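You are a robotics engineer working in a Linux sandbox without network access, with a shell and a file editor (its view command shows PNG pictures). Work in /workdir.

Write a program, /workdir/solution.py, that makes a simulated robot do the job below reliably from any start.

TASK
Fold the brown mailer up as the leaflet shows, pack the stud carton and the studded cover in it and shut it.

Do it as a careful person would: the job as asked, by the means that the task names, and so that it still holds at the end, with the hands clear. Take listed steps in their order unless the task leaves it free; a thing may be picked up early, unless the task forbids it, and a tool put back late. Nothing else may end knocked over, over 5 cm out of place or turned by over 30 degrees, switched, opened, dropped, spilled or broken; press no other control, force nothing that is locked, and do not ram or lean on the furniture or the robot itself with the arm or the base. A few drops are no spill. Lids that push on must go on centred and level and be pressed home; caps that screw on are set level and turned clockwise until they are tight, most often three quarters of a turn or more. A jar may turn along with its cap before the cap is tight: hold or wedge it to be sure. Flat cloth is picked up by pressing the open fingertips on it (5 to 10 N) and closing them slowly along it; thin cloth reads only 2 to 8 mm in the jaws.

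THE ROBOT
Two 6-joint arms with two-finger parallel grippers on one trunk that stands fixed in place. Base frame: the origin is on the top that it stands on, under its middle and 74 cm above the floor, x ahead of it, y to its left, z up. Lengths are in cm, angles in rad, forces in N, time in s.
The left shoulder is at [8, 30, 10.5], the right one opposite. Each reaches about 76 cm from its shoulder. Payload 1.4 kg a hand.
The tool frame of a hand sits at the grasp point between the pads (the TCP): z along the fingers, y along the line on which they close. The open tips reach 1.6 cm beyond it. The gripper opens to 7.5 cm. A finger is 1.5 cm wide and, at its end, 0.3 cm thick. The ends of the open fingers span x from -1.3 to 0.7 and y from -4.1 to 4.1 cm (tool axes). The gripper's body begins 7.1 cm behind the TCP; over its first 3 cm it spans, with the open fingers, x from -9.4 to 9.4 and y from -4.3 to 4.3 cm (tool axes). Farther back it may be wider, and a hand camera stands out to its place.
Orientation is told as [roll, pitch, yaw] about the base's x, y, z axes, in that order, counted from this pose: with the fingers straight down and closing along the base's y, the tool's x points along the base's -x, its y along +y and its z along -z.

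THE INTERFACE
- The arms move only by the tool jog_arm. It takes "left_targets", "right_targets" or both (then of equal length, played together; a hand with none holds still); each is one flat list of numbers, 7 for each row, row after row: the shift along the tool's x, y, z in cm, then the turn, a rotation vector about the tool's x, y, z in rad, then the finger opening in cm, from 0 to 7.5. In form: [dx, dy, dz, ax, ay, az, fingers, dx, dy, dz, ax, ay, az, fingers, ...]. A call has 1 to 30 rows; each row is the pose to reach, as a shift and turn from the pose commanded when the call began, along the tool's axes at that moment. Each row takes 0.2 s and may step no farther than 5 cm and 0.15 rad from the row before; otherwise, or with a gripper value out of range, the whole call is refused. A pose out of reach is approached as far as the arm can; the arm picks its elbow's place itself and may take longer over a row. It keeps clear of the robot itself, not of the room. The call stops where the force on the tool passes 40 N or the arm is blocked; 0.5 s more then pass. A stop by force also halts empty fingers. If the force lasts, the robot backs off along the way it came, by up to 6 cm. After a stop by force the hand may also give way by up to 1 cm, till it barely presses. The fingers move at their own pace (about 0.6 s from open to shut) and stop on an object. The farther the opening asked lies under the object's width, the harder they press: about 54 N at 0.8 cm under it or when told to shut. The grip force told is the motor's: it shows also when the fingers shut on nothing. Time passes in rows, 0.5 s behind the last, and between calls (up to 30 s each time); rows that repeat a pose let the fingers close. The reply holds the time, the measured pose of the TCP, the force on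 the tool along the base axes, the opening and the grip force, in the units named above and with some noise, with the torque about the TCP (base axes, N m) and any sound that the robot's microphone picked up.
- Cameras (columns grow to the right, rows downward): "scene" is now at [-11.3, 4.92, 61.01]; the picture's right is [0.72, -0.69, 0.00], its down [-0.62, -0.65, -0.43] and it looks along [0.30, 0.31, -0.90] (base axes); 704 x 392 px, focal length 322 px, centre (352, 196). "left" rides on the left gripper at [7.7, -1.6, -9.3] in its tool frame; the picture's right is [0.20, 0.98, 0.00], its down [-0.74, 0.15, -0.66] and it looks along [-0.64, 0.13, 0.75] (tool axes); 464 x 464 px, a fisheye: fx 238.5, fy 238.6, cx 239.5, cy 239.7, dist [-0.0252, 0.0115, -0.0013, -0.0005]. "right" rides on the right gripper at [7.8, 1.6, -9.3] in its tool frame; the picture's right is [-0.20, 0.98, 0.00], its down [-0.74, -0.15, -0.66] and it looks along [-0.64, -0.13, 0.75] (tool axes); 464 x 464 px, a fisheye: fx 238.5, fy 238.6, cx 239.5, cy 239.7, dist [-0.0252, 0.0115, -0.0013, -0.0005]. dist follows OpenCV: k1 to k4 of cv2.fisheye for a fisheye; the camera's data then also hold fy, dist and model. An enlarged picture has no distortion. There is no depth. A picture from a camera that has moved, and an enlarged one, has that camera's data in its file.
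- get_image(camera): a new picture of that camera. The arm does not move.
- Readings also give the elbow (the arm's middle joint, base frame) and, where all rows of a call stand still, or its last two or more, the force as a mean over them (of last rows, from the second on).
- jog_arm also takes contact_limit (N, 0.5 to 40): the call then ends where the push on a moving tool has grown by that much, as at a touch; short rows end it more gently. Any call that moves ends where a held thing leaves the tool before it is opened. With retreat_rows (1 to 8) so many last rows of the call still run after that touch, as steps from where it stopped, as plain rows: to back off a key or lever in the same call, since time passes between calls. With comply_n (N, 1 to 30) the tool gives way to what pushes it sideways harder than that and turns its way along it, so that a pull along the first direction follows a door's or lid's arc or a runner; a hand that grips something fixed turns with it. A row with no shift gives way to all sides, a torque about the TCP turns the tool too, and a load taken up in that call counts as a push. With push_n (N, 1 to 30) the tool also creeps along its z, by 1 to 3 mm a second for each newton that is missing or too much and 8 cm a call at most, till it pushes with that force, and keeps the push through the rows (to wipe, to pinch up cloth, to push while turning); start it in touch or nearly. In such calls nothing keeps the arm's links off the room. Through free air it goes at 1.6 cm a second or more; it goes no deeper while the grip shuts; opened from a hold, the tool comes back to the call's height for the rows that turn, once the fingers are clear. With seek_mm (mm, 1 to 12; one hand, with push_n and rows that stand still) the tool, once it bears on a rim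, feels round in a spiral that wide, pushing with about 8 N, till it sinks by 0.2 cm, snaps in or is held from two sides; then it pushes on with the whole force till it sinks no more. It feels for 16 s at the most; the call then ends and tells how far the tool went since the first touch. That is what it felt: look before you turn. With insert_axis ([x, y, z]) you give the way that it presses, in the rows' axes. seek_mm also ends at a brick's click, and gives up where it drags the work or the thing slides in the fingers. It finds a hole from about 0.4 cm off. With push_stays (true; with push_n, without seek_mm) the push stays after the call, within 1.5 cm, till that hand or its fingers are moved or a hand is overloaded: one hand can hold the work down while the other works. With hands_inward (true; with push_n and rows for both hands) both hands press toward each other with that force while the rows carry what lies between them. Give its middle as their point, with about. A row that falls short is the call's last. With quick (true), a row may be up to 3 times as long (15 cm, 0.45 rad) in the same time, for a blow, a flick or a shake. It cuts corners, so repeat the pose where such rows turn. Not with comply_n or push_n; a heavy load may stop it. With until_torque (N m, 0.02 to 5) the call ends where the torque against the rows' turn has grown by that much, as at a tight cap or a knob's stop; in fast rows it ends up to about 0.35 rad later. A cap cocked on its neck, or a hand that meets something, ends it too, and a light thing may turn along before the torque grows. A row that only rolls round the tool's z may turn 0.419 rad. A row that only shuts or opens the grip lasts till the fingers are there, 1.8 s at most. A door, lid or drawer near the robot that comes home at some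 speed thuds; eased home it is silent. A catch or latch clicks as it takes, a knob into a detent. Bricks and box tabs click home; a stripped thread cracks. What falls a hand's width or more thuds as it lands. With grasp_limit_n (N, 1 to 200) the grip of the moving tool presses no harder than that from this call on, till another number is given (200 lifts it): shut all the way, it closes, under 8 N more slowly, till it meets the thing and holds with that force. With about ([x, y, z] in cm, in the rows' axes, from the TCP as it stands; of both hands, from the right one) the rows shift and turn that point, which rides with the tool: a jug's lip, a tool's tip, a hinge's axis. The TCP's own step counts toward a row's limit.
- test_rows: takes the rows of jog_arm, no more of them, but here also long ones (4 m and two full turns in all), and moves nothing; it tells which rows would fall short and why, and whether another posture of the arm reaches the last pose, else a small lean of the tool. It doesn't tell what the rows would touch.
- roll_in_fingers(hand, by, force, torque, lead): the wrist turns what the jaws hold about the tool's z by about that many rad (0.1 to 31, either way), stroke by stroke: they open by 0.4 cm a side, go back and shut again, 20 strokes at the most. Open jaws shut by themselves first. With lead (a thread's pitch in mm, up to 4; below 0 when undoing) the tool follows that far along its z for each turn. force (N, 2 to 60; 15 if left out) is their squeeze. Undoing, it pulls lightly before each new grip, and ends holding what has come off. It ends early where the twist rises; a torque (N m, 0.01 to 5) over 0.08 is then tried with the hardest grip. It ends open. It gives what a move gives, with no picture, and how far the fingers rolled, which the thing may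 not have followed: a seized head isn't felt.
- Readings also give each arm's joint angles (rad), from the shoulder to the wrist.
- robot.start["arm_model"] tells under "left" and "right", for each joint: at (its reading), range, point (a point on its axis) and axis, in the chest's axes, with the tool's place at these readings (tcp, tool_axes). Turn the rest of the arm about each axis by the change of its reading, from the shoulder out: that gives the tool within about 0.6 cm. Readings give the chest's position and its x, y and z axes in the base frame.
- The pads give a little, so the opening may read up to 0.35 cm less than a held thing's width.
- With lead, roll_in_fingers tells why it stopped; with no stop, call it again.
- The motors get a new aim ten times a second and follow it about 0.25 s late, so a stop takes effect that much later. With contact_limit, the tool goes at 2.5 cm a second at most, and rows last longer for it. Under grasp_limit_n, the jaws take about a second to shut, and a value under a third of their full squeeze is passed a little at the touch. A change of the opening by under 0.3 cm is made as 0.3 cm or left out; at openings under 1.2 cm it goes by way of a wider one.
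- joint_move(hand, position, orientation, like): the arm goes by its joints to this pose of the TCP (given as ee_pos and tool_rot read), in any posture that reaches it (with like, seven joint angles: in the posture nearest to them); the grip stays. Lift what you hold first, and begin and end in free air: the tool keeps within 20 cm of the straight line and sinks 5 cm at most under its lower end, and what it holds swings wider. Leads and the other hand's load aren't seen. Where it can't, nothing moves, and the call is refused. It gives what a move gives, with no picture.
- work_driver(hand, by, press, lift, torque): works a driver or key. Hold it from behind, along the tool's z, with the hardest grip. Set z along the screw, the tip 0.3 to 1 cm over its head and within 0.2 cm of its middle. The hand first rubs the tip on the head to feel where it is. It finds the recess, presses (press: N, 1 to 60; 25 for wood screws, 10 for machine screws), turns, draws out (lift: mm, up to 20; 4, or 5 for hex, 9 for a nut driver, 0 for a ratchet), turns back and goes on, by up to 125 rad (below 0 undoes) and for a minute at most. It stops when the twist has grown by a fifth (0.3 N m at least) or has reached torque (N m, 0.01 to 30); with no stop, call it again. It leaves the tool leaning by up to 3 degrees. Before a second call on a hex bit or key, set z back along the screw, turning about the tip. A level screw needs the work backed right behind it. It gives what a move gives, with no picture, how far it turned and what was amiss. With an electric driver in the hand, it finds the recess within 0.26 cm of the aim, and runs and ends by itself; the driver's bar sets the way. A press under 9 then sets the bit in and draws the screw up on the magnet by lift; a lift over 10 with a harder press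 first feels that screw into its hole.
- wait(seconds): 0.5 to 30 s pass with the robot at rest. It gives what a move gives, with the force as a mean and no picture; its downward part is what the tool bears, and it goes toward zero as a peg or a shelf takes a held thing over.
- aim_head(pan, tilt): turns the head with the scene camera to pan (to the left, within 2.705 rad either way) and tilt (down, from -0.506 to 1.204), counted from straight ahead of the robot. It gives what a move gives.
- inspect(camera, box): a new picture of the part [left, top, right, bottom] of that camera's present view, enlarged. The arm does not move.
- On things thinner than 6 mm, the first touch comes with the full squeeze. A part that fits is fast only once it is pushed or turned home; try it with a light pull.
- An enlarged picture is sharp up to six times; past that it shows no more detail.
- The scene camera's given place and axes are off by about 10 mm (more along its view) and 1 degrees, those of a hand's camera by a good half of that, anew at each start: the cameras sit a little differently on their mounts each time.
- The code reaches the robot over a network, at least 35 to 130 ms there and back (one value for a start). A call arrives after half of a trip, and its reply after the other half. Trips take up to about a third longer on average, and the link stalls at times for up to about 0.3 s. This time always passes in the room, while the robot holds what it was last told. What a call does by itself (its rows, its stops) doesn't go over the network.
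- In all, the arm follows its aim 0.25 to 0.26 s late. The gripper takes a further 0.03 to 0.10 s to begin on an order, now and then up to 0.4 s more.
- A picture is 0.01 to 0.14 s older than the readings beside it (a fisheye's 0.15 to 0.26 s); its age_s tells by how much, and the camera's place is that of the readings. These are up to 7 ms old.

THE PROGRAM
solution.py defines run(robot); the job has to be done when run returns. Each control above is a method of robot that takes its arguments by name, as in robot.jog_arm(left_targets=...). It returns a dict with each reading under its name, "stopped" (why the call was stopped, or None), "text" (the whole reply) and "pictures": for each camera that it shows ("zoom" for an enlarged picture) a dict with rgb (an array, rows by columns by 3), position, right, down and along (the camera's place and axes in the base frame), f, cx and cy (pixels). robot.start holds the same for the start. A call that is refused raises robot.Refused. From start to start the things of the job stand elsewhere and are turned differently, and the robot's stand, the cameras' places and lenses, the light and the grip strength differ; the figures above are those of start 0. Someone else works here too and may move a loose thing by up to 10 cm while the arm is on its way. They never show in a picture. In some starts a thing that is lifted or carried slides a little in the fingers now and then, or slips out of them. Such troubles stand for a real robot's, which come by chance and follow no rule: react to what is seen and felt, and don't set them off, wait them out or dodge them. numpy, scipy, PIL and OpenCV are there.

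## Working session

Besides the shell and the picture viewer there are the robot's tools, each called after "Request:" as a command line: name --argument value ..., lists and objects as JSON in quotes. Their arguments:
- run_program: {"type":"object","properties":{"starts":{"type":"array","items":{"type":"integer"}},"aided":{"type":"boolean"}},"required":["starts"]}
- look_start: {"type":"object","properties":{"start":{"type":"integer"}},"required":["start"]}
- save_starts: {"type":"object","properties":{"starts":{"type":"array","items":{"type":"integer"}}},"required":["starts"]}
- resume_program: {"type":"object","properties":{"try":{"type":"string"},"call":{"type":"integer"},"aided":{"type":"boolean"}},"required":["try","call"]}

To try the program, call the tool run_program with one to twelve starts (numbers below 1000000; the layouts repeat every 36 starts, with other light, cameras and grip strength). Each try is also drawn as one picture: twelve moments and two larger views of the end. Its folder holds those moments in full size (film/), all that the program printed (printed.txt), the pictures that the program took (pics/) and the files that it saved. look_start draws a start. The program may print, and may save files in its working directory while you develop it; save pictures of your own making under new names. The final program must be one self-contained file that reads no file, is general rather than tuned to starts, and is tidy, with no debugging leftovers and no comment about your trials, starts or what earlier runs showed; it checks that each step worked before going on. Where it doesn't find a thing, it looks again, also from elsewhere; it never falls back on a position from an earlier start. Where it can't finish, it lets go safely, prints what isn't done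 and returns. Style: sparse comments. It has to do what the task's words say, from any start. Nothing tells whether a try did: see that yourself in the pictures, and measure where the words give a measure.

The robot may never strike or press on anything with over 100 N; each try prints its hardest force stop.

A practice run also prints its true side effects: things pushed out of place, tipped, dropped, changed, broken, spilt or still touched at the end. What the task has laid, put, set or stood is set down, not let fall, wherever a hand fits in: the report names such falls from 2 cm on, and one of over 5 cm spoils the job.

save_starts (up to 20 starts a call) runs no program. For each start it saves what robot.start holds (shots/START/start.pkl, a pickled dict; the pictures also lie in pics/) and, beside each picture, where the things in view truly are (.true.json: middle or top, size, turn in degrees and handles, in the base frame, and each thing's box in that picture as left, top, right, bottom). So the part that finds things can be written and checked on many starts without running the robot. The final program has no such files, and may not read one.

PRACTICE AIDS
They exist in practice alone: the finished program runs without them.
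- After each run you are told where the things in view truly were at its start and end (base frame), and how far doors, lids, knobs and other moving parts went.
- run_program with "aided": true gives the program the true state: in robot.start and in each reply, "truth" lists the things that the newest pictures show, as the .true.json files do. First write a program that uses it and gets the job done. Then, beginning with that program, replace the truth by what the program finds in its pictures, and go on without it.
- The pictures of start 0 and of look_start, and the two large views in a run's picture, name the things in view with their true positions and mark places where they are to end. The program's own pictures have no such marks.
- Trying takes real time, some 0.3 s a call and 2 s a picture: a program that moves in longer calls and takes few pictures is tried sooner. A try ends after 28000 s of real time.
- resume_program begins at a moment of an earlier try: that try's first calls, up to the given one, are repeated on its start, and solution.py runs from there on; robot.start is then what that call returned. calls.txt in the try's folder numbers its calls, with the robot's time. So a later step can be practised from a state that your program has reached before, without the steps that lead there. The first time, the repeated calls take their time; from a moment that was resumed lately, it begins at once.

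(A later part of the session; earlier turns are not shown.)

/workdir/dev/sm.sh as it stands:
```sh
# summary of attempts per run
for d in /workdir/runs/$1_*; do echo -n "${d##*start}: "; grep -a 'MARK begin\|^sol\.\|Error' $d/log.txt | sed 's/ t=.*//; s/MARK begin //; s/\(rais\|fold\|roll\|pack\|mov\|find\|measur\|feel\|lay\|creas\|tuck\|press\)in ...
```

Request:
run_program --starts '[151,172,110,113,116,119,122,125,128,131,134,137]' --aided true

```text
start 151: the program ran to its end; ended at 1227 s after 571 calls; force stops 0; side effects: none; picture: runs/098_start151/film.png
truly, at the start (base frame, cm): brown mailer middle [24.2, -25.1, 0.2], turned 126.0 degrees; stud carton middle [21.5, 24.7, 1.0], turned -105.0 degrees; brown mailer inside top [23.9, -25.3, 0.3], turned 126.0 degrees; studded cover middle [9.8, 10.5, 0.9], turned 144.0 degrees; brown mailer left front ear middle [39.3, -30.6, 0.2], turned to -0.0 degrees (shut 90.0, open 0.0); brown mailer left outer wall middle [32.3, -36.4, 0.2], turned to 0.0 degrees (shut 90.0, open 0.0); brown mailer left wall top middle [34.2, -39.2, 0.2], turned to 0.0 degrees (shut 90.0, open 0.0); brown mailer front wall middle [31.7, -19.8, 0.2], turned to 0.0 degrees (shut 90.0, open 0.0); brown mailer left inner wall middle [36.2, -41.9, 0.2], turned to 0.0 degrees (shut 90.0, open 0.0); brown mailer left back ear middle [24.5, -41.1, 0.2], turned to 0.0 degrees (shut 90.0, open 0.0); brown mailer back wall middle [16.7, -30.5, 0.2], turned to -0.0 degrees (shut 90.0, open 0.0); brown mailer right front ear middle [23.9, -9.1, 0.2], turned to -0.0 degrees (shut 90.0, open 0.0); brown mailer right outer wall middle [16.1, -13.8, 0.2], turned to 0.0 degrees (shut 90.0, open 0.0); brown mailer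 left lid wing middle [16.2, -45.5, 0.2], turned to 0.0 degrees (shut 90.0, open 0.0); brown mailer lid middle [9.3, -35.7, 0.2], turned to -0.0 degrees (shut 90.0, open 0.0); brown mailer right wall top middle [14.1, -11.0, 0.2], turned to 0.0 degrees (shut 90.0, open 0.0)
truly, at the end (base frame, cm): studded cover middle [23.4, -0.3, 1.2], turned -161.0 degrees; brown mailer right wall top middle [27.5, -14.5, 6.3], turned to 79.3 degrees (shut 90.0, open 0.0); brown mailer right outer wall middle [27.6, -14.8, 3.2], turned to 89.6 degrees (shut 90.0, open 0.0); brown mailer right inner wall middle [27.4, -14.1, 3.4], turned to 99.9 degrees (shut 90.0, open 0.0); brown mailer front wall middle [18.3, -6.5, 3.2], turned to 89.2 degrees (shut 90.0, open 0.0); brown mailer left wall top middle [20.8, 5.5, 6.3], turned to 80.9 degrees (shut 90.0, open 0.0); brown mailer lid middle [24.2, -4.5, 6.0], turned to 90.9 degrees (shut 90.0, open 0.0); brown mailer left outer wall middle [20.7, 5.8, 3.2], turned to 89.6 degrees (shut 90.0, open 0.0); brown mailer left inner wall middle [20.9, 5.1, 3.4], turned to 98.3 degrees (shut 90.0, open 0.0); brown mailer left lid wing middle [21.0, 4.7, 3.8], turned to 90.4 degrees (shut 90.0, open 0.0)
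truly, parts that move: brown mailer left front ear turns from 90 (shut) to 0 (open) degrees: -0 at the start, -10.4 to 145 on the way, 89.5 at the end; brown mailer left outer wall turns from 90 (shut) to 0 (open) degrees: 0 at the start, -3 to 93.7 on the way, 89.6 at the end; brown mailer left wall top turns from 90 (shut) to 0 (open) degrees: 0 at the start, 0 to 99.4 on the way, 80.9 at the end; brown mailer front wall turns from 90 (shut) to 0 (open) degrees: 0 at the start, -0.5 to 141.2 on the way, 89.2 at the end; brown mailer left inner wall turns from 90 (shut) to 0 (open) degrees: 0 at the start, 0 to 102.9 on the way, 98.3 at the end; brown mailer left back ear turns from 90 (shut) to 0 (open) degrees: 0 at the start, -21 to 144.5 on the way, 89.6 at the end; brown mailer back wall turns from 90 (shut) to 0 (open) degrees: -0 at the start, -0.6 to 137.6 on the way, 91.2 at the end; brown mailer right front ear turns from 90 (shut) to 0 (open) degrees: -0 at the start, -10.4 to 146.9 on the way, 89.5 at the end

start 172: the program ran to its end; ended at 295 s after 171 calls; force stops 0; side effects: spares box on the floor; picture: runs/098_start172/film.png
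truly, at the start (base frame, cm): brown mailer middle [24.7, -32.0, 0.2], turned 78.0 degrees; stud carton middle [16.2, 14.6, 1.0], turned 56.0 degrees; brown mailer inside top [24.3, -31.9, 0.3], turned 78.0 degrees; studded cover middle [25.3, 0.8, 0.9], turned 128.0 degrees; brown mailer front wall middle [33.7, -33.9, 0.2], turned to 0.0 degrees (shut 90.0, open 0.0); brown mailer right front ear middle [36.3, -20.9, 0.2], turned to -0.0 degrees (shut 90.0, open 0.0); brown mailer right outer wall middle [27.5, -18.4, 0.2], turned to 0.0 degrees (shut 90.0, open 0.0); brown mailer right wall top middle [28.2, -15.1, 0.2], turned to 0.0 degrees (shut 90.0, open 0.0); brown mailer left front ear middle [30.9, -46.8, 0.2], turned to -0.0 degrees (shut 90.0, open 0.0); brown mailer right inner wall middle [28.9, -11.8, 0.2], turned to 0.0 degrees (shut 90.0, open 0.0); brown mailer back wall middle [15.7, -30.1, 0.2], turned to -0.0 degrees (shut 90.0, open 0.0); brown mailer left outer wall middle [21.8, -45.6, 0.2], turned to 0.0 degrees (shut 90.0, open 0.0); brown mailer right back ear middle [18.5, -17.2, 0.2], turned to 0.0 degrees (shut 90.0, open 0.0); brown mailer left wall top middle [21.2, -48.9, 0.2], turned to 0.0 degrees (shut 90.0, open 0.0); brown mailer left inner wall middle [20.5, -52.2, 0.2], turned to 0.0 degrees (shut 90.0, open 0.0); brown mailer left back ear middle [13.1, -43.1, 0.2], turned to 0.0 degrees (shut 90.0, open 0.0)
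truly, at the end (base frame, cm): brown mailer middle [66.2, -47.1, -73.8], turned -65.0 degrees; stud carton middle [31.2, 31.9, 1.0], turned -121.0 degrees; studded cover middle [21.8, 32.4, 0.9], turned 89.0 degrees
truly, parts that move: brown mailer front wall turns from 90 (shut) to 0 (open) degrees: 0 at the start, -0.2 to 0.7 on the way, -0.1 at the end; brown mailer right front ear turns from 90 (shut) to 0 (open) degrees: -0 at the start, -0.1 to 0.3 on the way, 0.3 at the end; brown mailer right outer wall turns from 90 (shut) to 0 (open) degrees: 0 at the start, -0.3 to 0.1 on the way, -0.3 at the end; brown mailer right wall top turns from 90 (shut) to 0 (open) degrees: 0 at the start, 0 to 0.3 on the way, 0.3 at the end; brown mailer left front ear turns from 90 (shut) to 0 (open) degrees: -0 at the start, -0.5 to 0.2 on the way, 0.2 at the end; brown mailer right inner wall turns from 90 (shut) to 0 (open) degrees: 0 at the start, 0 to 0 on the way, -0 at the end; brown mailer back wall turns from 90 (shut) to 0 (open) degrees: -0 at the start, -0.4 to 0.1 on the way, 0 at the end; brown mailer left outer wall turns from 90 (shut) to 0 (open) degrees: 0 at the start, -2.1 to 0.1 on the way, -0.3 at the end

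start 110: the program ran to its end; ended at 1237 s after 583 calls; force stops 1, the hardest at 40 N; side effects: none; picture: runs/098_start110/film.png
truly, at the start (base frame, cm): brown mailer middle [25.8, -18.5, 0.2], turned 121.0 degrees; stud carton middle [21.8, 22.0, 1.0], turned -54.0 degrees; brown mailer inside top [25.4, -18.7, 0.3], turned 121.0 degrees; studded cover middle [27.5, 9.0, 0.9], turned -57.0 degrees; brown mailer left front ear middle [40.4, -25.1, 0.2], turned to -0.0 degrees (shut 90.0, open 0.0); brown mailer left wall top middle [34.7, -33.3, 0.2], turned to 0.0 degrees (shut 90.0, open 0.0); brown mailer left outer wall middle [32.9, -30.4, 0.2], turned to 0.0 degrees (shut 90.0, open 0.0); brown mailer left inner wall middle [36.4, -36.1, 0.2], turned to 0.0 degrees (shut 90.0, open 0.0); brown mailer left back ear middle [24.8, -34.5, 0.2], turned to 0.0 degrees (shut 90.0, open 0.0); brown mailer front wall middle [33.6, -13.7, 0.2], turned to 0.0 degrees (shut 90.0, open 0.0); brown mailer back wall middle [17.9, -23.2, 0.2], turned to -0.0 degrees (shut 90.0, open 0.0); brown mailer left lid wing middle [16.2, -38.2, 0.2], turned to 0.0 degrees (shut 90.0, open 0.0); brown mailer lid middle [10.1, -27.9, 0.2], turned to -0.0 degrees (shut 90.0, open 0.0); brown mailer right front ear middle [26.7, -2.5, 0.2], turned to -0.0 degrees (shut 90.0, open 0.0); brown mailer right outer wall middle [18.6, -6.6, 0.2], turned to 0.0 degrees (shut 90.0, open 0.0); brown mailer right back ear middle [11.2, -11.8, 0.2], turned to 0.0 degrees (shut 90.0, open 0.0)
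truly, at the end (base frame, cm): brown mailer middle [24.4, -4.1, 0.2], turned -70.0 degrees; studded cover middle [23.4, 0.0, 1.2], turned -160.0 degrees; brown mailer right wall top middle [27.9, -14.0, 6.3], turned to 79.4 degrees (shut 90.0, open 0.0); brown mailer right outer wall middle [28.0, -14.3, 3.2], turned to 89.6 degrees (shut 90.0, open 0.0); brown mailer right inner wall middle [27.8, -13.6, 3.4], turned to 99.8 degrees (shut 90.0, open 0.0); brown mailer left wall top middle [20.8, 5.8, 6.3], turned to 80.2 degrees (shut 90.0, open 0.0); brown mailer front wall middle [18.5, -6.1, 3.2], turned to 89.1 degrees (shut 90.0, open 0.0); brown mailer left outer wall middle [20.7, 6.2, 3.2], turned to 89.6 degrees (shut 90.0, open 0.0); felt dauber middle [21.0, 87.0, 3.2], turned 90.0 degrees; brown mailer lid middle [24.4, -4.0, 6.0], turned to 91.0 degrees (shut 90.0, open 0.0); brown mailer left lid wing middle [21.1, 5.1, 3.8], turned to 90.0 degrees (shut 90.0, open 0.0); felt dauber middle [13.0, 87.0, 3.2], turned 90.0 degrees
truly, parts that move: brown mailer left front ear turns from 90 (shut) to 0 (open) degrees: -0 at the start, -12.8 to 145.2 on the way, 89.5 at the end; brown mailer left wall top turns from 90 (shut) to 0 (open) degrees: 0 at the start, 0 to 99.5 on the way, 80.2 at the end; brown mailer left outer wall turns from 90 (shut) to 0 (open) degrees: 0 at the start, -1 to 93.6 on the way, 89.6 at the end; brown mailer left inner wall turns from 90 (shut) to 0 (open) degrees: 0 at the start, 0 to 109.5 on the way, 99 at the end; brown mailer left back ear turns from 90 (shut) to 0 (open) degrees: 0 at the start, -23.3 to 143.5 on the way, 89.6 at the end; brown mailer front wall turns from 90 (shut) to 0 (open) degrees: 0 at the start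, -0.3 to 142.3 on the way, 89.1 at the end; brown mailer back wall turns from 90 (shut) to 0 (open) degrees: -0 at the start, -1.5 to 137.9 on the way, 91.2 at the end; brown mailer left lid wing turns from 90 (shut) to 0 (open) degrees: 0 at the start, 0 to 153.2 on the way, 90 at the end

start 113: the program ran to its end; ended at 1227 s after 593 calls; force stops 0; side effects: none; picture: runs/098_start113/film.png
truly, at the start (base frame, cm): brown mailer middle [26.8, -17.3, 0.2], turned 60.0 degrees; stud carton middle [22.3, 13.2, 1.0], turned -66.0 degrees; brown mailer inside top [26.5, -17.1, 0.3], turned 60.0 degrees; studded cover middle [34.4, 15.8, 0.9], turned -45.0 degrees; brown mailer front wall middle [34.7, -21.9, 0.2], turned to 0.0 degrees (shut 90.0, open 0.0); brown mailer left front ear middle [28.0, -33.3, 0.2], turned to -0.0 degrees (shut 90.0, open 0.0); brown mailer right front ear middle [41.3, -10.4, 0.2], turned to -0.0 degrees (shut 90.0, open 0.0); brown mailer left outer wall middle [19.8, -29.3, 0.2], turned to 0.0 degrees (shut 90.0, open 0.0); brown mailer left wall top middle [18.1, -32.2, 0.2], turned to 0.0 degrees (shut 90.0, open 0.0); brown mailer left inner wall middle [16.4, -35.1, 0.2], turned to 0.0 degrees (shut 90.0, open 0.0); brown mailer right outer wall middle [33.8, -5.3, 0.2], turned to 0.0 degrees (shut 90.0, open 0.0); brown mailer back wall middle [18.9, -12.6, 0.2], turned to -0.0 degrees (shut 90.0, open 0.0); brown mailer right wall top middle [35.5, -2.4, 0.2], turned to 0.0 degrees (shut 90.0, open 0.0); brown mailer left back ear middle [12.3, -24.1, 0.2], turned to 0.0 degrees (shut 90.0, open 0.0); brown mailer right inner wall middle [37.2, 0.5, 0.2], turned to 0.0 degrees (shut 90.0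, open 0.0); brown mailer right back ear middle [25.7, -1.3, 0.2], turned to 0.0 degrees (shut 90.0, open 0.0)
truly, at the end (base frame, cm): brown mailer middle [24.9, -4.1, 0.2], turned -71.0 degrees; studded cover middle [24.9, -0.1, 1.2], turned 20.0 degrees; brown mailer right wall top middle [28.3, -14.0, 6.3], turned to 80.8 degrees (shut 90.0, open 0.0); brown mailer right outer wall middle [28.4, -14.4, 3.2], turned to 89.6 degrees (shut 90.0, open 0.0); brown mailer right inner wall middle [28.1, -13.7, 3.4], turned to 98.5 degrees (shut 90.0, open 0.0); brown mailer left wall top middle [21.4, 5.9, 6.3], turned to 80.3 degrees (shut 90.0, open 0.0); brown mailer left outer wall middle [21.3, 6.2, 3.2], turned to 89.6 degrees (shut 90.0, open 0.0); brown mailer front wall middle [19.0, -6.1, 3.2], turned to 89.2 degrees (shut 90.0, open 0.0); brown mailer left lid wing middle [21.7, 5.1, 3.8], turned to 90.7 degrees (shut 90.0, open 0.0); brown mailer lid middle [24.9, -4.1, 6.0], turned to 91.0 degrees (shut 90.0, open 0.0); felt dauber middle [21.0, 87.0, 3.2], turned 90.0 degrees
truly, parts that move: brown mailer front wall turns from 90 (shut) to 0 (open) degrees: 0 at the start, 0 to 141 on the way, 89.2 at the end; brown mailer left front ear turns from 90 (shut) to 0 (open) degrees: -0 at the start, -10 to 144.9 on the way, 89.5 at the end; brown mailer right front ear turns from 90 (shut) to 0 (open) degrees: -0 at the start, -10 to 143.3 on the way, 89.5 at the end; brown mailer left outer wall turns from 90 (shut) to 0 (open) degrees: 0 at the start, -1.3 to 94.2 on the way, 89.6 at the end; brown mailer left wall top turns from 90 (shut) to 0 (open) degrees: 0 at the start, 0 to 99.7 on the way, 80.3 at the end; brown mailer left inner wall turns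 from 90 (shut) to 0 (open) degrees: 0 at the start, 0 to 108.1 on the way, 99 at the end; brown mailer right outer wall turns from 90 (shut) to 0 (open) degrees: 0 at the start, -0.2 to 93.4 on the way, 89.6 at the end; brown mailer back wall turns from 90 (shut) to 0 (open) degrees: -0 at the start, -1.3 to 137.4 on the way, 91.2 at the end

start 116: the program ran to its end; ended at 1412 s after 615 calls; force stops 0; side effects: none; picture: runs/098_start116/film.png
truly, at the start (base frame, cm): brown mailer middle [26.9, 20.3, 0.2], turned 83.0 degrees; stud carton middle [5.1, 57.8, 1.0], turned 126.0 degrees; brown mailer inside top [26.5, 20.4, 0.3], turned 83.0 degrees; studded cover middle [9.7, 46.7, 0.9], turned -170.0 degrees; brown mailer right front ear middle [37.5, 32.3, 0.2], turned to -0.0 degrees (shut 90.0, open 0.0); brown mailer front wall middle [36.0, 19.2, 0.2], turned to 0.0 degrees (shut 90.0, open 0.0); brown mailer right outer wall middle [28.6, 34.1, 0.2], turned to 0.0 degrees (shut 90.0, open 0.0); brown mailer right wall top middle [29.0, 37.5, 0.2], turned to 0.0 degrees (shut 90.0, open 0.0); brown mailer right inner wall middle [29.4, 40.8, 0.2], turned to 0.0 degrees (shut 90.0, open 0.0); brown mailer right back ear middle [19.5, 34.6, 0.2], turned to 0.0 degrees (shut 90.0, open 0.0); brown mailer back wall middle [17.8, 21.4, 0.2], turned to -0.0 degrees (shut 90.0, open 0.0); brown mailer left front ear middle [34.3, 6.1, 0.2], turned to -0.0 degrees (shut 90.0, open 0.0); brown mailer left outer wall middle [25.2, 6.5, 0.2], turned to 0.0 degrees (shut 90.0, open 0.0); brown mailer left wall top middle [24.8, 3.2, 0.2], turned to 0.0 degrees (shut 90.0, open 0.0); brown mailer left back ear middle [16.3, 8.3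, 0.2], turned to 0.0 degrees (shut 90.0, open 0.0); brown mailer lid middle [8.8, 22.5, 0.2], turned to -0.0 degrees (shut 90.0, open 0.0)
truly, at the end (base frame, cm): brown mailer middle [25.5, -4.7, 0.2], turned -75.0 degrees; studded cover middle [25.3, -0.4, 1.2], turned 16.0 degrees; brown mailer right wall top middle [28.2, -14.8, 6.3], turned to 78.6 degrees (shut 90.0, open 0.0); brown mailer right outer wall middle [28.3, -15.2, 3.2], turned to 89.7 degrees (shut 90.0, open 0.0); brown mailer right inner wall middle [28.1, -14.5, 3.4], turned to 100.6 degrees (shut 90.0, open 0.0); brown mailer left wall top middle [22.8, 5.5, 6.3], turned to 81.9 degrees (shut 90.0, open 0.0); brown mailer left outer wall middle [22.7, 5.8, 3.2], turned to 89.6 degrees (shut 90.0, open 0.0); brown mailer front wall middle [19.5, -6.3, 3.2], turned to 89.2 degrees (shut 90.0, open 0.0); brown mailer left inner wall middle [22.9, 5.1, 3.3], turned to 97.4 degrees (shut 90.0, open 0.0); brown mailer lid middle [25.5, -4.7, 6.0], turned to 91.0 degrees (shut 90.0, open 0.0); brown mailer left lid wing middle [23.0, 4.7, 3.8], turned to 90.3 degrees (shut 90.0, open 0.0); brown mailer back wall middle [31.4, -3.1, 3.2], turned to 91.2 degrees (shut 90.0, open 0.0)
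truly, parts that move: brown mailer right front ear turns from 90 (shut) to 0 (open) degrees: -0 at the start, -9.5 to 143.2 on the way, 89.6 at the end; brown mailer front wall turns from 90 (shut) to 0 (open) degrees: 0 at the start, -0.2 to 140.8 on the way, 89.2 at the end; brown mailer right outer wall turns from 90 (shut) to 0 (open) degrees: 0 at the start, -0.1 to 93.7 on the way, 89.7 at the end; brown mailer right wall top turns from 90 (shut) to 0 (open) degrees: 0 at the start, 0 to 99 on the way, 78.6 at the end; brown mailer right inner wall turns from 90 (shut) to 0 (open) degrees: 0 at the start, 0 to 110.9 on the way, 100.6 at the end; brown mailer right back ear turns from 90 (shut) to 0 (open) degrees: 0 at the start, -1 to 146.2 on the way, 89.6 at the end; brown mailer back wall turns from 90 (shut) to 0 (open) degrees: -0 at the start, -1 to 138.3 on the way, 91.2 at the end; brown mailer left front ear turns from 90 (shut) to 0 (open) degrees: -0 at the start, -9.5 to 140 on the way, 89.5 at the end

start 119: the program ran to its end; ended at 1288 s after 585 calls; force stops 0; side effects: none; picture: runs/098_start119/film.png
truly, at the start (base frame, cm): brown mailer middle [21.0, -22.4, 0.2], turned 105.0 degrees; stud carton middle [29.8, 4.1, 1.0], turned -123.0 degrees; brown mailer inside top [20.6, -22.5, 0.3], turned 105.0 degrees; studded cover middle [14.4, 15.2, 0.9], turned 114.0 degrees; brown mailer left front ear middle [33.1, -32.9, 0.2], turned to -0.0 degrees (shut 90.0, open 0.0); brown mailer front wall middle [29.9, -20.1, 0.2], turned to 0.0 degrees (shut 90.0, open 0.0); brown mailer left outer wall middle [24.5, -35.8, 0.2], turned to 0.0 degrees (shut 90.0, open 0.0); brown mailer left wall top middle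 [25.4, -39.1, 0.2], turned to 0.0 degrees (shut 90.0, open 0.0); brown mailer left inner wall middle [26.2, -42.3, 0.2], turned to 0.0 degrees (shut 90.0, open 0.0); brown mailer left back ear middle [15.6, -37.5, 0.2], turned to 0.0 degrees (shut 90.0, open 0.0); brown mailer right front ear middle [26.4, -7.3, 0.2], turned to -0.0 degrees (shut 90.0, open 0.0); brown mailer back wall middle [12.1, -24.7, 0.2], turned to -0.0 degrees (shut 90.0, open 0.0); brown mailer right outer wall middle [17.5, -8.9, 0.2], turned to 0.0 degrees (shut 90.0, open 0.0); brown mailer right wall top middle [16.6, -5.7, 0.2], turned to 0.0 degrees (shut 90.0, open 0.0); brown mailer left lid wing middle [6.3, -38.6, 0.2], turned to 0.0 degrees (shut 90.0, open 0.0); brown mailer right back ear middle [8.9, -11.9, 0.2], turned to 0.0 degrees (shut 90.0, open 0.0)
truly, at the end (base frame, cm): brown mailer middle [24.5, -3.8, 0.2], turned -71.0 degrees; studded cover middle [23.6, 0.0, 1.2], turned 21.0 degrees; brown mailer right wall top middle [28.0, -13.7, 6.3], turned to 77.6 degrees (shut 90.0, open 0.0); brown mailer right outer wall middle [28.1, -14.1, 3.2], turned to 89.7 degrees (shut 90.0, open 0.0); brown mailer right inner wall middle [27.8, -13.4, 3.4], turned to 101.6 degrees (shut 90.0, open 0.0); brown mailer right lid wing middle [27.7, -12.9, 3.8], turned to 92.7 degrees (shut 90.0, open 0.0); brown mailer left wall top middle [20.9, 6.1, 6.3], turned to 80.4 degrees (shut 90.0, open 0.0); brown mailer front wall middle [18.6, -5.9, 3.2], turned to 89.2 degrees (shut 90.0, open 0.0); brown mailer left outer wall middle [20.8, 6.4, 3.2], turned to 89.6 degrees (shut 90.0, open 0.0); brown mailer tuck flap middle [18.9, -5.8, 3.1], turned to 88.6 degrees (shut 90.0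, open 0.0); brown mailer left inner wall middle [21.1, 5.7, 3.4], turned to 98.8 degrees (shut 90.0, open 0.0); brown mailer lid middle [24.5, -3.8, 6.0], turned to 91.0 degrees (shut 90.0, open 0.0); brown mailer left lid wing middle [21.2, 5.3, 3.8], turned to 90.6 degrees (shut 90.0, open 0.0)
truly, parts that move: brown mailer left front ear turns from 90 (shut) to 0 (open) degrees: -0 at the start, -11.4 to 145.4 on the way, 89.5 at the end; brown mailer front wall turns from 90 (shut) to 0 (open) degrees: 0 at the start, -0.5 to 141.7 on the way, 89.2 at the end; brown mailer left outer wall turns from 90 (shut) to 0 (open) degrees: 0 at the start, -5.3 to 93.6 on the way, 89.6 at the end; brown mailer left wall top turns from 90 (shut) to 0 (open) degrees: 0 at the start, 0 to 99.6 on the way, 80.4 at the end; brown mailer left inner wall turns from 90 (shut) to 0 (open) degrees: 0 at the start, 0 to 110.1 on the way, 98.8 at the end; brown mailer left back ear turns from 90 (shut) to 0 (open) degrees: 0 at the start, -23.4 to 144.5 on the way, 89.6 at the end; brown mailer right front ear turns from 90 (shut) to 0 (open) degrees: -0 at the start, -11.4 to 139.7 on the way, 89.6 at the end; brown mailer back wall turns from 90 (shut) to 0 (open) degrees: -0 at the start, -1 to 138.7 on the way, 91.2 at the end

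start 122: the program ran to its end; ended at 1303 s after 602 calls; force stops 0; side effects: none; picture: runs/098_start122/film.png
truly, at the start (base frame, cm): brown mailer middle [33.7, -28.2, 0.2], turned 125.0 degrees; stud carton middle [18.8, 11.1, 1.0], turned -136.0 degrees; brown mailer inside top [33.4, -28.4, 0.3], turned 125.0 degrees; studded cover middle [27.8, -2.2, 0.9], turned -30.0 degrees; brown mailer front wall middle [41.2, -22.9, 0.2], turned to 0.0 degrees (shut 90.0, open 0.0); brown mailer left front ear middle [48.7, -33.8, 0.2], turned to -0.0 degrees (shut 90.0, open 0.0); brown mailer left outer wall middle [41.7, -39.6, 0.2], turned to 0.0 degrees (shut 90.0, open 0.0); brown mailer left wall top middle [43.6, -42.3, 0.2], turned to 0.0 degrees (shut 90.0, open 0.0); brown mailer back wall middle [26.2, -33.5, 0.2], turned to -0.0 degrees (shut 90.0, open 0.0); brown mailer left back ear middle [33.9, -44.2, 0.2], turned to 0.0 degrees (shut 90.0, open 0.0); brown mailer left inner wall middle [45.5, -45.1, 0.2], turned to 0.0 degrees (shut 90.0, open 0.0); brown mailer right front ear middle [33.6, -12.1, 0.2], turned to -0.0 degrees (shut 90.0, open 0.0); brown mailer right outer wall middle [25.8, -16.8, 0.2], turned to 0.0 degrees (shut 90.0, open 0.0); brown mailer right back ear middle [18.7, -22.5, 0.2], turned to 0.0 degrees (shut 90.0, open 0.0); brown mailer right wall top middle [23.8, -14.0, 0.2], turned to 0.0 degrees (shut 90.0, open 0.0); brown mailer lid middle [18.8, -38.6, 0.2], turned to -0.0 degrees (shut 90.0, open 0.0)
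truly, at the end (base frame, cm): brown mailer middle [24.2, -4.0, 0.2], turned -70.0 degrees; studded cover middle [23.5, 0.2, 1.2], turned -159.0 degrees; brown mailer right wall top middle [27.8, -13.8, 6.3], turned to 82.1 degrees (shut 90.0, open 0.0); brown mailer right outer wall middle [27.9, -14.1, 3.2], turned to 89.6 degrees (shut 90.0, open 0.0); brown mailer right inner wall middle [27.7, -13.5, 3.3], turned to 97.2 degrees (shut 90.0, open 0.0); felt dauber middle [18.0, 82.0, 3.2], turned 90.0 degrees; brown mailer left wall top middle [20.6, 5.9, 6.3], turned to 80.8 degrees (shut 90.0, open 0.0); brown mailer front wall middle [18.4, -6.1, 3.2], turned to 89.1 degrees (shut 90.0, open 0.0); brown mailer left outer wall middle [20.5, 6.2, 3.2], turned to 89.6 degrees (shut 90.0, open 0.0); brown mailer lid middle [24.2, -3.9, 6.0], turned to 91.0 degrees (shut 90.0, open 0.0); brown mailer left inner wall middle [20.7, 5.6, 3.4], turned to 98.4 degrees (shut 90.0, open 0.0); brown mailer left lid wing middle [20.9, 5.1, 3.8], turned to 91.4 degrees (shut 90.0, open 0.0); leaflet middle [-13.9, -28.5, 13.3], turned 89.0 degrees
truly, parts that move: brown mailer front wall turns from 90 (shut) to 0 (open) degrees: 0 at the start, -0.1 to 140.4 on the way, 89.1 at the end; brown mailer left front ear turns from 90 (shut) to 0 (open) degrees: -0 at the start, -8.8 to 143.1 on the way, 89.5 at the end; brown mailer left outer wall turns from 90 (shut) to 0 (open) degrees: 0 at the start, -0.5 to 93.8 on the way, 89.6 at the end; brown mailer left wall top turns from 90 (shut) to 0 (open) degrees: 0 at the start, 0 to 99.6 on the way, 80.8 at the end; brown mailer back wall turns from 90 (shut) to 0 (open) degrees: -0 at the start, -1.2 to 137.7 on the way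, 91.2 at the end; brown mailer left back ear turns from 90 (shut) to 0 (open) degrees: 0 at the start, -21.3 to 140.8 on the way, 89.6 at the end; brown mailer left inner wall turns from 90 (shut) to 0 (open) degrees: 0 at the start, -0.1 to 108.5 on the way, 98.4 at the end; brown mailer right front ear turns from 90 (shut) to 0 (open) degrees: -0 at the start, -8.8 to 146.5 on the way, 89.5 at the end

start 125: the program ran to its end; ended at 254 s after 132 calls; force stops 0; side effects: none; picture: runs/098_start125/film.png
truly, at the start (base frame, cm): brown mailer middle [34.4, -29.3, 0.2], turned 98.0 degrees; stud carton middle [31.1, 11.6, 1.0], turned -49.0 degrees; brown mailer inside top [34.0, -29.3, 0.3], turned 98.0 degrees; studded cover middle [26.9, 24.1, 0.9], turned 31.0 degrees; brown mailer front wall middle [43.5, -28.0, 0.2], turned to 0.0 degrees (shut 90.0, open 0.0); brown mailer left front ear middle [45.2, -41.1, 0.2], turned to -0.0 degrees (shut 90.0, open 0.0); brown mailer left outer wall middle [36.3, -43.1, 0.2], turned to 0.0 degrees (shut 90.0, open 0.0); brown mailer back wall middle [25.2, -30.6, 0.2], turned to -0.0 degrees (shut 90.0, open 0.0); brown mailer right front ear middle [41.5, -14.9, 0.2], turned to -0.0 degrees (shut 90.0, open 0.0); brown mailer right outer wall middle [32.5, -15.5, 0.2], turned to 0.0 degrees (shut 90.0, open 0.0); brown mailer left wall top middle [36.7, -46.4, 0.2], turned to 0.0 degrees (shut 90.0, open 0.0); brown mailer left back ear middle [27.2, -43.6, 0.2], turned to 0.0 degrees (shut 90.0, open 0.0); brown mailer right wall top middle [32.0, -12.2, 0.2], turned to 0.0 degrees (shut 90.0, open 0.0); brown mailer right back ear middle [23.6, -17.4, 0.2], turned to 0.0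 degrees (shut 90.0, open 0.0); brown mailer left inner wall middle [37.2, -49.7, 0.2], turned to 0.0 degrees (shut 90.0, open 0.0); brown mailer right inner wall middle [31.5, -8.9, 0.2], turned to 0.0 degrees (shut 90.0, open 0.0)
truly, at the end (base frame, cm): brown mailer middle [34.4, -29.3, 0.2], turned 98.0 degrees; stud carton middle [31.1, 11.6, 1.0], turned -49.0 degrees; brown mailer inside top [34.0, -29.3, 0.3], turned 98.0 degrees; studded cover middle [26.9, 24.1, 0.9], turned 31.0 degrees; brown mailer left back ear middle [27.2, -43.6, 0.2], turned to 0.0 degrees (shut 90.0, open 0.0); brown mailer left lid wing middle [17.8, -43.7, 0.2], turned to 0.0 degrees (shut 90.0, open 0.0); brown mailer left wall top middle [36.7, -46.4, 0.2], turned to 0.0 degrees (shut 90.0, open 0.0); brown mailer left outer wall middle [36.3, -43.1, 0.2], turned to 0.0 degrees (shut 90.0, open 0.0); brown mailer left inner wall middle [37.2, -49.7, 0.2], turned to 0.0 degrees (shut 90.0, open 0.0); brown mailer back wall middle [25.2, -30.6, 0.2], turned to -0.0 degrees (shut 90.0, open 0.0); brown mailer lid middle [16.3, -31.8, 0.2], turned to -0.0 degrees (shut 90.0, open 0.0); brown mailer left front ear middle [45.2, -41.1, 0.2], turned to -0.0 degrees (shut 90.0, open 0.0); brown mailer tuck flap middle [7.7, -33.0, 0.2], turned to -0.0 degrees (shut 90.0, open 0.0); brown mailer front wall middle [43.5, -28.0, 0.2], turned to 0.0 degrees (shut 90.0, open 0.0); brown mailer right lid wing middle [14.5, -20.0, 0.2], turned to 0.0 degrees (shut 90.0, open 0.0); brown mailer right back ear middle [23.6, -17.4, 0.2], turned to 0.0 degrees (shut 90.0, open 0.0)
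truly, parts that move: brown mailer front wall turns from 90 (shut) to 0 (open) degrees: 0 at the start, 0 to 0 on the way, 0 at the end; brown mailer left front ear turns from 90 (shut) to 0 (open) degrees: -0 at the start, -0 to -0 on the way, -0 at the end; brown mailer left outer wall turns from 90 (shut) to 0 (open) degrees: 0 at the start, 0 to 0 on the way, 0 at the end; brown mailer back wall turns from 90 (shut) to 0 (open) degrees: -0 at the start, -0 to -0 on the way, -0 at the end; brown mailer right front ear turns from 90 (shut) to 0 (open) degrees: -0 at the start, -0 to -0 on the way, -0 at the end; brown mailer right outer wall turns from 90 (shut) to 0 (open) degrees: 0 at the start, 0 to 0 on the way, 0 at the end; brown mailer left wall top turns from 90 (shut) to 0 (open) degrees: 0 at the start, 0 to 0 on the way, 0 at the end; brown mailer left back ear turns from 90 (shut) to 0 (open) degrees: 0 at the start, 0 to 0 on the way, 0 at the end

start 128: the program ran to its end; ended at 1316 s after 596 calls; force stops 0; side effects: none; picture: runs/098_start128/film.png
truly, at the start (base frame, cm): brown mailer middle [22.5, -15.7, 0.2], turned 58.0 degrees; stud carton middle [29.9, 26.7, 1.0], turned 173.0 degrees; brown mailer inside top [22.2, -15.5, 0.3], turned 58.0 degrees; studded cover middle [15.9, 19.3, 0.9], turned -136.0 degrees; brown mailer front wall middle [30.3, -20.6, 0.2], turned to 0.0 degrees (shut 90.0, open 0.0); brown mailer left front ear middle [23.3, -31.7, 0.2], turned to -0.0 degrees (shut 90.0, open 0.0); brown mailer right front ear middle [37.2, -9.2, 0.2], turned to -0.0 degrees (shut 90.0, open 0.0); brown mailer left outer wall middle [15.2, -27.5, 0.2], turned to 0.0 degrees (shut 90.0, open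 0.0); brown mailer left wall top middle [13.4, -30.4, 0.2], turned to 0.0 degrees (shut 90.0, open 0.0); brown mailer right outer wall middle [29.8, -3.9, 0.2], turned to 0.0 degrees (shut 90.0, open 0.0); brown mailer right inner wall middle [33.4, 1.8, 0.2], turned to 0.0 degrees (shut 90.0, open 0.0); brown mailer right wall top middle [31.6, -1.0, 0.2], turned to 0.0 degrees (shut 90.0, open 0.0); brown mailer back wall middle [14.7, -10.9, 0.2], turned to -0.0 degrees (shut 90.0, open 0.0); brown mailer left back ear middle [7.8, -22.2, 0.2], turned to 0.0 degrees (shut 90.0, open 0.0); brown mailer right back ear middle [21.8, 0.3, 0.2], turned to 0.0 degrees (shut 90.0, open 0.0); brown mailer right lid wing middle [13.2, 4.1, 0.2], turned to 0.0 degrees (shut 90.0, open 0.0)
truly, at the end (base frame, cm): brown mailer middle [24.8, -4.2, 0.2], turned -72.0 degrees; studded cover middle [24.4, 0.1, 1.2], turned 19.0 degrees; brown mailer right wall top middle [28.1, -14.1, 6.3], turned to 80.9 degrees (shut 90.0, open 0.0); brown mailer right outer wall middle [28.2, -14.5, 3.2], turned to 89.6 degrees (shut 90.0, open 0.0); brown mailer right inner wall middle [28.0, -13.8, 3.4], turned to 98.4 degrees (shut 90.0, open 0.0); brown mailer left wall top middle [21.5, 5.8, 6.3], turned to 79.5 degrees (shut 90.0, open 0.0); brown mailer left outer wall middle [21.4, 6.1, 3.2], turned to 89.6 degrees (shut 90.0, open 0.0); brown mailer front wall middle [18.9, -6.1, 3.2], turned to 89.2 degrees (shut 90.0, open 0.0); brown mailer left inner wall middle [21.6, 5.5, 3.4], turned to 99.7 degrees (shut 90.0, open 0.0); brown mailer lid middle [24.8, -4.1, 6.0], turned to 91.0 degrees (shut 90.0, open 0.0); brown mailer left lid wing middle [21.7, 5.0, 3.8], turned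 to 90.8 degrees (shut 90.0, open 0.0)
truly, parts that move: brown mailer front wall turns from 90 (shut) to 0 (open) degrees: 0 at the start, -0.1 to 142.4 on the way, 89.2 at the end; brown mailer left front ear turns from 90 (shut) to 0 (open) degrees: -0 at the start, -17 to 147.5 on the way, 89.5 at the end; brown mailer right front ear turns from 90 (shut) to 0 (open) degrees: -0 at the start, -12.9 to 140.8 on the way, 89.5 at the end; brown mailer left outer wall turns from 90 (shut) to 0 (open) degrees: 0 at the start, -2.3 to 94.2 on the way, 89.6 at the end; brown mailer left wall top turns from 90 (shut) to 0 (open) degrees: 0 at the start, 0 to 99.6 on the way, 79.5 at the end; brown mailer right outer wall turns from 90 (shut) to 0 (open) degrees: 0 at the start, -0.2 to 93.7 on the way, 89.6 at the end; brown mailer right inner wall turns from 90 (shut) to 0 (open) degrees: 0 at the start, 0 to 105.9 on the way, 98.4 at the end; brown mailer right wall top turns from 90 (shut) to 0 (open) degrees: 0 at the start, 0 to 99.3 on the way, 80.9 at the end

start 131: the program ran to its end; ended at 1187 s after 570 calls; force stops 0; side effects: none; picture: runs/098_start131/film.png
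truly, at the start (base frame, cm): brown mailer middle [24.5, 21.9, 0.2], turned 123.0 degrees; stud carton middle [28.5, 60.8, 1.0], turned -171.0 degrees; brown mailer inside top [24.2, 21.6, 0.3], turned 123.0 degrees; studded cover middle [2.6, 64.3, 0.9], turned 138.0 degrees; brown mailer front wall middle [32.2, 26.8, 0.2], turned to 0.0 degrees (shut 90.0, open 0.0); brown mailer left front ear middle [39.3, 15.6, 0.2], turned to -0.0 degrees (shut 90.0, open 0.0); brown mailer right front ear middle [25.0, 37.9, 0.2], turned to -0.0 degrees (shut 90.0, open 0.0); brown mailer left outer wall middle [32.0, 10.2, 0.2], turned to 0.0 degrees (shut 90.0, open 0.0); brown mailer left wall top middle [33.8, 7.3, 0.2], turned to 0.0 degrees (shut 90.0, open 0.0); brown mailer right outer wall middle [17.0, 33.6, 0.2], turned to 0.0 degrees (shut 90.0, open 0.0); brown mailer left inner wall middle [35.6, 4.5, 0.2], turned to 0.0 degrees (shut 90.0, open 0.0); brown mailer right wall top middle [15.2, 36.4, 0.2], turned to 0.0 degrees (shut 90.0, open 0.0); brown mailer back wall middle [16.7, 16.9, 0.2], turned to -0.0 degrees (shut 90.0, open 0.0); brown mailer right inner wall middle [13.4, 39.2, 0.2], turned to 0.0 degrees (shut 90.0, open 0.0); brown mailer left back ear middle [24.0, 5.8, 0.2], turned to 0.0 degrees (shut 90.0, open 0.0); brown mailer right back ear middle [9.7, 28.1, 0.2], turned to 0.0 degrees (shut 90.0, open 0.0)
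truly, at the end (base frame, cm): studded cover middle [23.5, -0.8, 1.2], turned 18.0 degrees; brown mailer right wall top middle [27.5, -14.7, 6.3], turned to 81.0 degrees (shut 90.0, open 0.0); brown mailer right outer wall middle [27.6, -15.1, 3.2], turned to 89.6 degrees (shut 90.0, open 0.0); brown mailer right inner wall middle [27.4, -14.4, 3.4], turned to 98.3 degrees (shut 90.0, open 0.0); brown mailer front wall middle [18.3, -6.8, 3.2], turned to 89.1 degrees (shut 90.0, open 0.0); brown mailer left wall top middle [20.8, 5.2, 6.3], turned to 81.6 degrees (shut 90.0, open 0.0); brown mailer lid middle [24.2, -4.8, 6.0], turned to 91.0 degrees (shut 90.0, open 0.0); brown mailer left outer wall middle [20.7, 5.5, 3.2], turned to 89.6 degrees (shut 90.0, open 0.0); brown mailer left inner wall middle [20.9, 4.8, 3.4], turned to 97.6 degrees (shut 90.0, open 0.0); brown mailer left lid wing middle [21.0, 4.4, 3.8], turned to 89.0 degrees (shut 90.0, open 0.0); leaflet middle [-15.8, 30.3, 13.3], turned 89.0 degrees; brown mailer back wall middle [29.9, -2.8, 3.2], turned to 91.2 degrees (shut 90.0, open 0.0)
truly, parts that move: brown mailer front wall turns from 90 (shut) to 0 (open) degrees: 0 at the start, -0.4 to 142.7 on the way, 89.1 at the end; brown mailer left front ear turns from 90 (shut) to 0 (open) degrees: -0 at the start, -13.6 to 143.4 on the way, 89.5 at the end; brown mailer right front ear turns from 90 (shut) to 0 (open) degrees: -0 at the start, -13.6 to 150 on the way, 89.5 at the end; brown mailer left outer wall turns from 90 (shut) to 0 (open) degrees: 0 at the start, -0.5 to 93.8 on the way, 89.6 at the end; brown mailer left wall top turns from 90 (shut) to 0 (open) degrees: 0 at the start, 0 to 99.6 on the way, 81.6 at the end; brown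 mailer right outer wall turns from 90 (shut) to 0 (open) degrees: 0 at the start, -0.2 to 93.5 on the way, 89.6 at the end; brown mailer left inner wall turns from 90 (shut) to 0 (open) degrees: 0 at the start, 0 to 102.3 on the way, 97.6 at the end; brown mailer right wall top turns from 90 (shut) to 0 (open) degrees: 0 at the start, 0 to 98.8 on the way, 81 at the end

start 134: the program ran to its end; ended at 1206 s after 578 calls; force stops 0; side effects: none; picture: runs/098_start134/film.png
truly, at the start (base frame, cm): brown mailer middle [26.4, -22.0, 0.2], turned 127.0 degrees; stud carton middle [25.6, 30.4, 1.0], turned 88.0 degrees; brown mailer inside top [26.1, -22.2, 0.3], turned 127.0 degrees; studded cover middle [14.8, 20.1, 0.9], turned 20.0 degrees; brown mailer left front ear middle [41.6, -27.2, 0.2], turned to -0.0 degrees (shut 90.0, open 0.0); brown mailer left outer wall middle [34.8, -33.1, 0.2], turned to 0.0 degrees (shut 90.0, open 0.0); brown mailer left wall top middle [36.8, -35.9, 0.2], turned to 0.0 degrees (shut 90.0, open 0.0); brown mailer left inner wall middle [38.8, -38.5, 0.2], turned to 0.0 degrees (shut 90.0, open 0.0); brown mailer front wall middle [33.8, -16.5, 0.2], turned to 0.0 degrees (shut 90.0, open 0.0); brown mailer left back ear middle [27.1, -38.0, 0.2], turned to 0.0 degrees (shut 90.0, open 0.0); brown mailer back wall middle [19.0, -27.5, 0.2], turned to -0.0 degrees (shut 90.0, open 0.0); brown mailer left lid wing middle [18.9, -42.6, 0.2], turned to 0.0 degrees (shut 90.0, open 0.0); brown mailer right front ear middle [25.8, -6.0, 0.2], turned to -0.0 degrees (shut 90.0, open 0.0); brown mailer lid middle [11.8, -32.9, 0.2], turned to -0.0 degrees (shut 90.0, open 0.0); brown mailer right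 outer wall middle [18.1, -10.9, 0.2], turned to 0.0 degrees (shut 90.0, open 0.0); brown mailer right back ear middle [11.2, -16.8, 0.2], turned to 0.0 degrees (shut 90.0, open 0.0)
truly, at the end (base frame, cm): brown mailer middle [26.3, 5.7, 0.2], turned -79.0 degrees; stud carton middle [25.4, 31.2, 1.0], turned 91.0 degrees; brown mailer inside top [26.7, 5.8, 0.3], turned -79.0 degrees; studded cover middle [30.4, 39.1, 0.9], turned 136.0 degrees; brown mailer left inner wall middle [23.1, 22.7, 7.4], turned to 0.7 degrees (shut 90.0, open 0.0); brown mailer left wall top middle [23.4, 20.8, 4.7], turned to 9.3 degrees (shut 90.0, open 0.0); brown mailer left lid wing middle [30.2, 18.6, 12.4], turned to 0.5 degrees (shut 90.0, open 0.0); brown mailer left outer wall middle [23.9, 18.5, 2.3], turned to 44.7 degrees (shut 90.0, open 0.0); brown mailer left back ear middle [27.7, 16.8, 3.1], turned to 85.6 degrees (shut 90.0, open 0.0); brown mailer left front ear middle [20.9, 15.5, 3.1], turned to 88.0 degrees (shut 90.0, open 0.0); brown mailer lid middle [32.4, 6.8, 12.3], turned to 0.6 degrees (shut 90.0, open 0.0); brown mailer tuck flap middle [32.4, 6.9, 20.9], turned to -0.6 degrees (shut 90.0, open 0.0); brown mailer back wall middle [32.3, 6.8, 3.2], turned to 89.2 degrees (shut 90.0, open 0.0); brown mailer right lid wing middle [34.6, -4.9, 12.4], turned to 0.6 degrees (shut 90.0, open 0.0); brown mailer right wall top middle [28.2, -4.7, 6.3], turned to 87.9 degrees (shut 90.0, open 0.0); brown mailer right front ear middle [24.8, -5.3, 3.1], turned to 89.5 degrees (shut 90.0, open 0.0)
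truly, parts that move: brown mailer left front ear turns from 90 (shut) to 0 (open) degrees: -0 at the start, -9.6 to 152.4 on the way, 88 at the end; brown mailer left outer wall turns from 90 (shut) to 0 (open) degrees: 0 at the start, -1.8 to 94.9 on the way, 44.7 at the end; brown mailer left wall top turns from 90 (shut) to 0 (open) degrees: 0 at the start, 0 to 23.6 on the way, 9.3 at the end; brown mailer left inner wall turns from 90 (shut) to 0 (open) degrees: 0 at the start, 0 to 11.9 on the way, 0.7 at the end; brown mailer front wall turns from 90 (shut) to 0 (open) degrees: 0 at the start, -0.5 to 140.8 on the way, 89.5 at the end; brown mailer left back ear turns from 90 (shut) to 0 (open) degrees: 0 at the start, -21 to 144.6 on the way, 85.6 at the end; brown mailer back wall turns from 90 (shut) to 0 (open) degrees: -0 at the start, -1.8 to 137.9 on the way, 89.2 at the end; brown mailer left lid wing turns from 90 (shut) to 0 (open) degrees: 0 at the start, 0 to 0.9 on the way, 0.5 at the end

start 137: the program ran to its end; ended at 1252 s after 602 calls; force stops 0; side effects: none; picture: runs/098_start137/film.png
truly, at the start (base frame, cm): brown mailer middle [25.3, -25.6, 0.2], turned 101.0 degrees; stud carton middle [30.6, 15.2, 1.0], turned -111.0 degrees; brown mailer inside top [24.9, -25.7, 0.3], turned 101.0 degrees; studded cover middle [27.7, 29.9, 0.9], turned -13.0 degrees; brown mailer front wall middle [34.3, -23.9, 0.2], turned to 0.0 degrees (shut 90.0, open 0.0); brown mailer left front ear middle [36.6, -37.0, 0.2], turned to -0.0 degrees (shut 90.0, open 0.0); brown mailer left outer wall middle [27.8, -39.3, 0.2], turned to 0.0 degrees (shut 90.0, open 0.0); brown mailer left wall top middle [28.4, -42.6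, 0.2], turned to 0.0 degrees (shut 90.0, open 0.0); brown mailer left inner wall middle [29.0, -45.9, 0.2], turned to 0.0 degrees (shut 90.0, open 0.0); brown mailer right front ear middle [31.8, -11.0, 0.2], turned to -0.0 degrees (shut 90.0, open 0.0); brown mailer left back ear middle [18.8, -40.3, 0.2], turned to 0.0 degrees (shut 90.0, open 0.0); brown mailer back wall middle [16.2, -27.3, 0.2], turned to -0.0 degrees (shut 90.0, open 0.0); brown mailer right outer wall middle [22.7, -12.0, 0.2], turned to 0.0 degrees (shut 90.0, open 0.0); brown mailer right wall top middle [22.1, -8.6, 0.2], turned to 0.0 degrees (shut 90.0, open 0.0); brown mailer right back ear middle [13.9, -14.3, 0.2], turned to 0.0 degrees (shut 90.0, open 0.0); brown mailer right inner wall middle [21.5, -5.4, 0.2], turned to 0.0 degrees (shut 90.0, open 0.0)
truly, at the end (base frame, cm): brown mailer middle [24.5, -4.3, 0.2], turned -71.0 degrees; studded cover middle [24.0, -0.4, 1.2], turned 20.0 degrees; brown mailer right wall top middle [27.9, -14.2, 6.3], turned to 80.8 degrees (shut 90.0, open 0.0); brown mailer right outer wall middle [28.0, -14.6, 3.2], turned to 89.6 degrees (shut 90.0, open 0.0); brown mailer right inner wall middle [27.8, -13.9, 3.4], turned to 98.5 degrees (shut 90.0, open 0.0); brown mailer right lid wing middle [27.6, -13.5, 3.8], turned to 90.6 degrees (shut 90.0, open 0.0); brown mailer left wall top middle [21.2, 5.7, 6.3], turned to 80.6 degrees (shut 90.0, open 0.0); brown mailer front wall middle [18.7, -6.3, 3.2], turned to 89.1 degrees (shut 90.0, open 0.0); brown mailer left outer wall middle [21.1, 6.0, 3.2], turned to 89.6 degrees (shut 90.0, open 0.0); brown mailer lid middle [24.5, -4.3, 6.0], turned to 91.0 degrees (shut 90.0, open 0.0);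 brown mailer left lid wing middle [21.4, 4.9, 3.8], turned to 90.2 degrees (shut 90.0, open 0.0); felt dauber middle [21.0, 87.0, 3.2], turned 90.0 degrees; felt dauber middle [13.0, 87.0, 3.2], turned 90.0 degrees
truly, parts that move: brown mailer front wall turns from 90 (shut) to 0 (open) degrees: 0 at the start, -0.1 to 140.1 on the way, 89.1 at the end; brown mailer left front ear turns from 90 (shut) to 0 (open) degrees: -0 at the start, -8 to 145.8 on the way, 89.5 at the end; brown mailer left outer wall turns from 90 (shut) to 0 (open) degrees: 0 at the start, -0.5 to 93.8 on the way, 89.6 at the end; brown mailer left wall top turns from 90 (shut) to 0 (open) degrees: 0 at the start, -0.1 to 99.6 on the way, 80.6 at the end; brown mailer left inner wall turns from 90 (shut) to 0 (open) degrees: 0 at the start, -0.1 to 104 on the way, 98.6 at the end; brown mailer right front ear turns from 90 (shut) to 0 (open) degrees: -0 at the start, -8 to 142.5 on the way, 89.5 at the end; brown mailer left back ear turns from 90 (shut) to 0 (open) degrees: 0 at the start, -22.3 to 146.6 on the way, 89.6 at the end; brown mailer back wall turns from 90 (shut) to 0 (open) degrees: -0 at the start, -1.3 to 136.7 on the way, 91.2 at the end
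```

```bash
cd /workdir && bash dev/sm.sh 098 2>&1 | cut -c1-220 | head -120
```

```text
110: [115] lay mailer square !a move ended early (stopped in row 3 (left hand): the force on the tool passed its limit at 40 N (the readings are from after the stop); the commanded pose is now the measured one);  AGAIN[1
113: 
116: [501] creas tuck flap !the card is not in the jaws;  AGAIN[512]; [558] tuck lid in AGAIN[588]; 
119: 
122: 
125: [53] feel table's edges !a move ended early (out of reach);  AGAIN[73];  !a move ended early (out of reach);  AGAIN[93];  !a move ended early (out of reach);  AGAIN[112];  !a move ended early (out of reach);  !it di
128: 
131: 
134: [359] roll right AGAIN[391];  !the tabs did not click home;  AGAIN[456];  !the tabs did not click home;  AGAIN[518];  !the tabs did not click home;  !it did not work in four attempts; 
137: 
151: 
172: [115] lay mailer square !the mailer is out of sight;  !the mailer is out of sight; 
```

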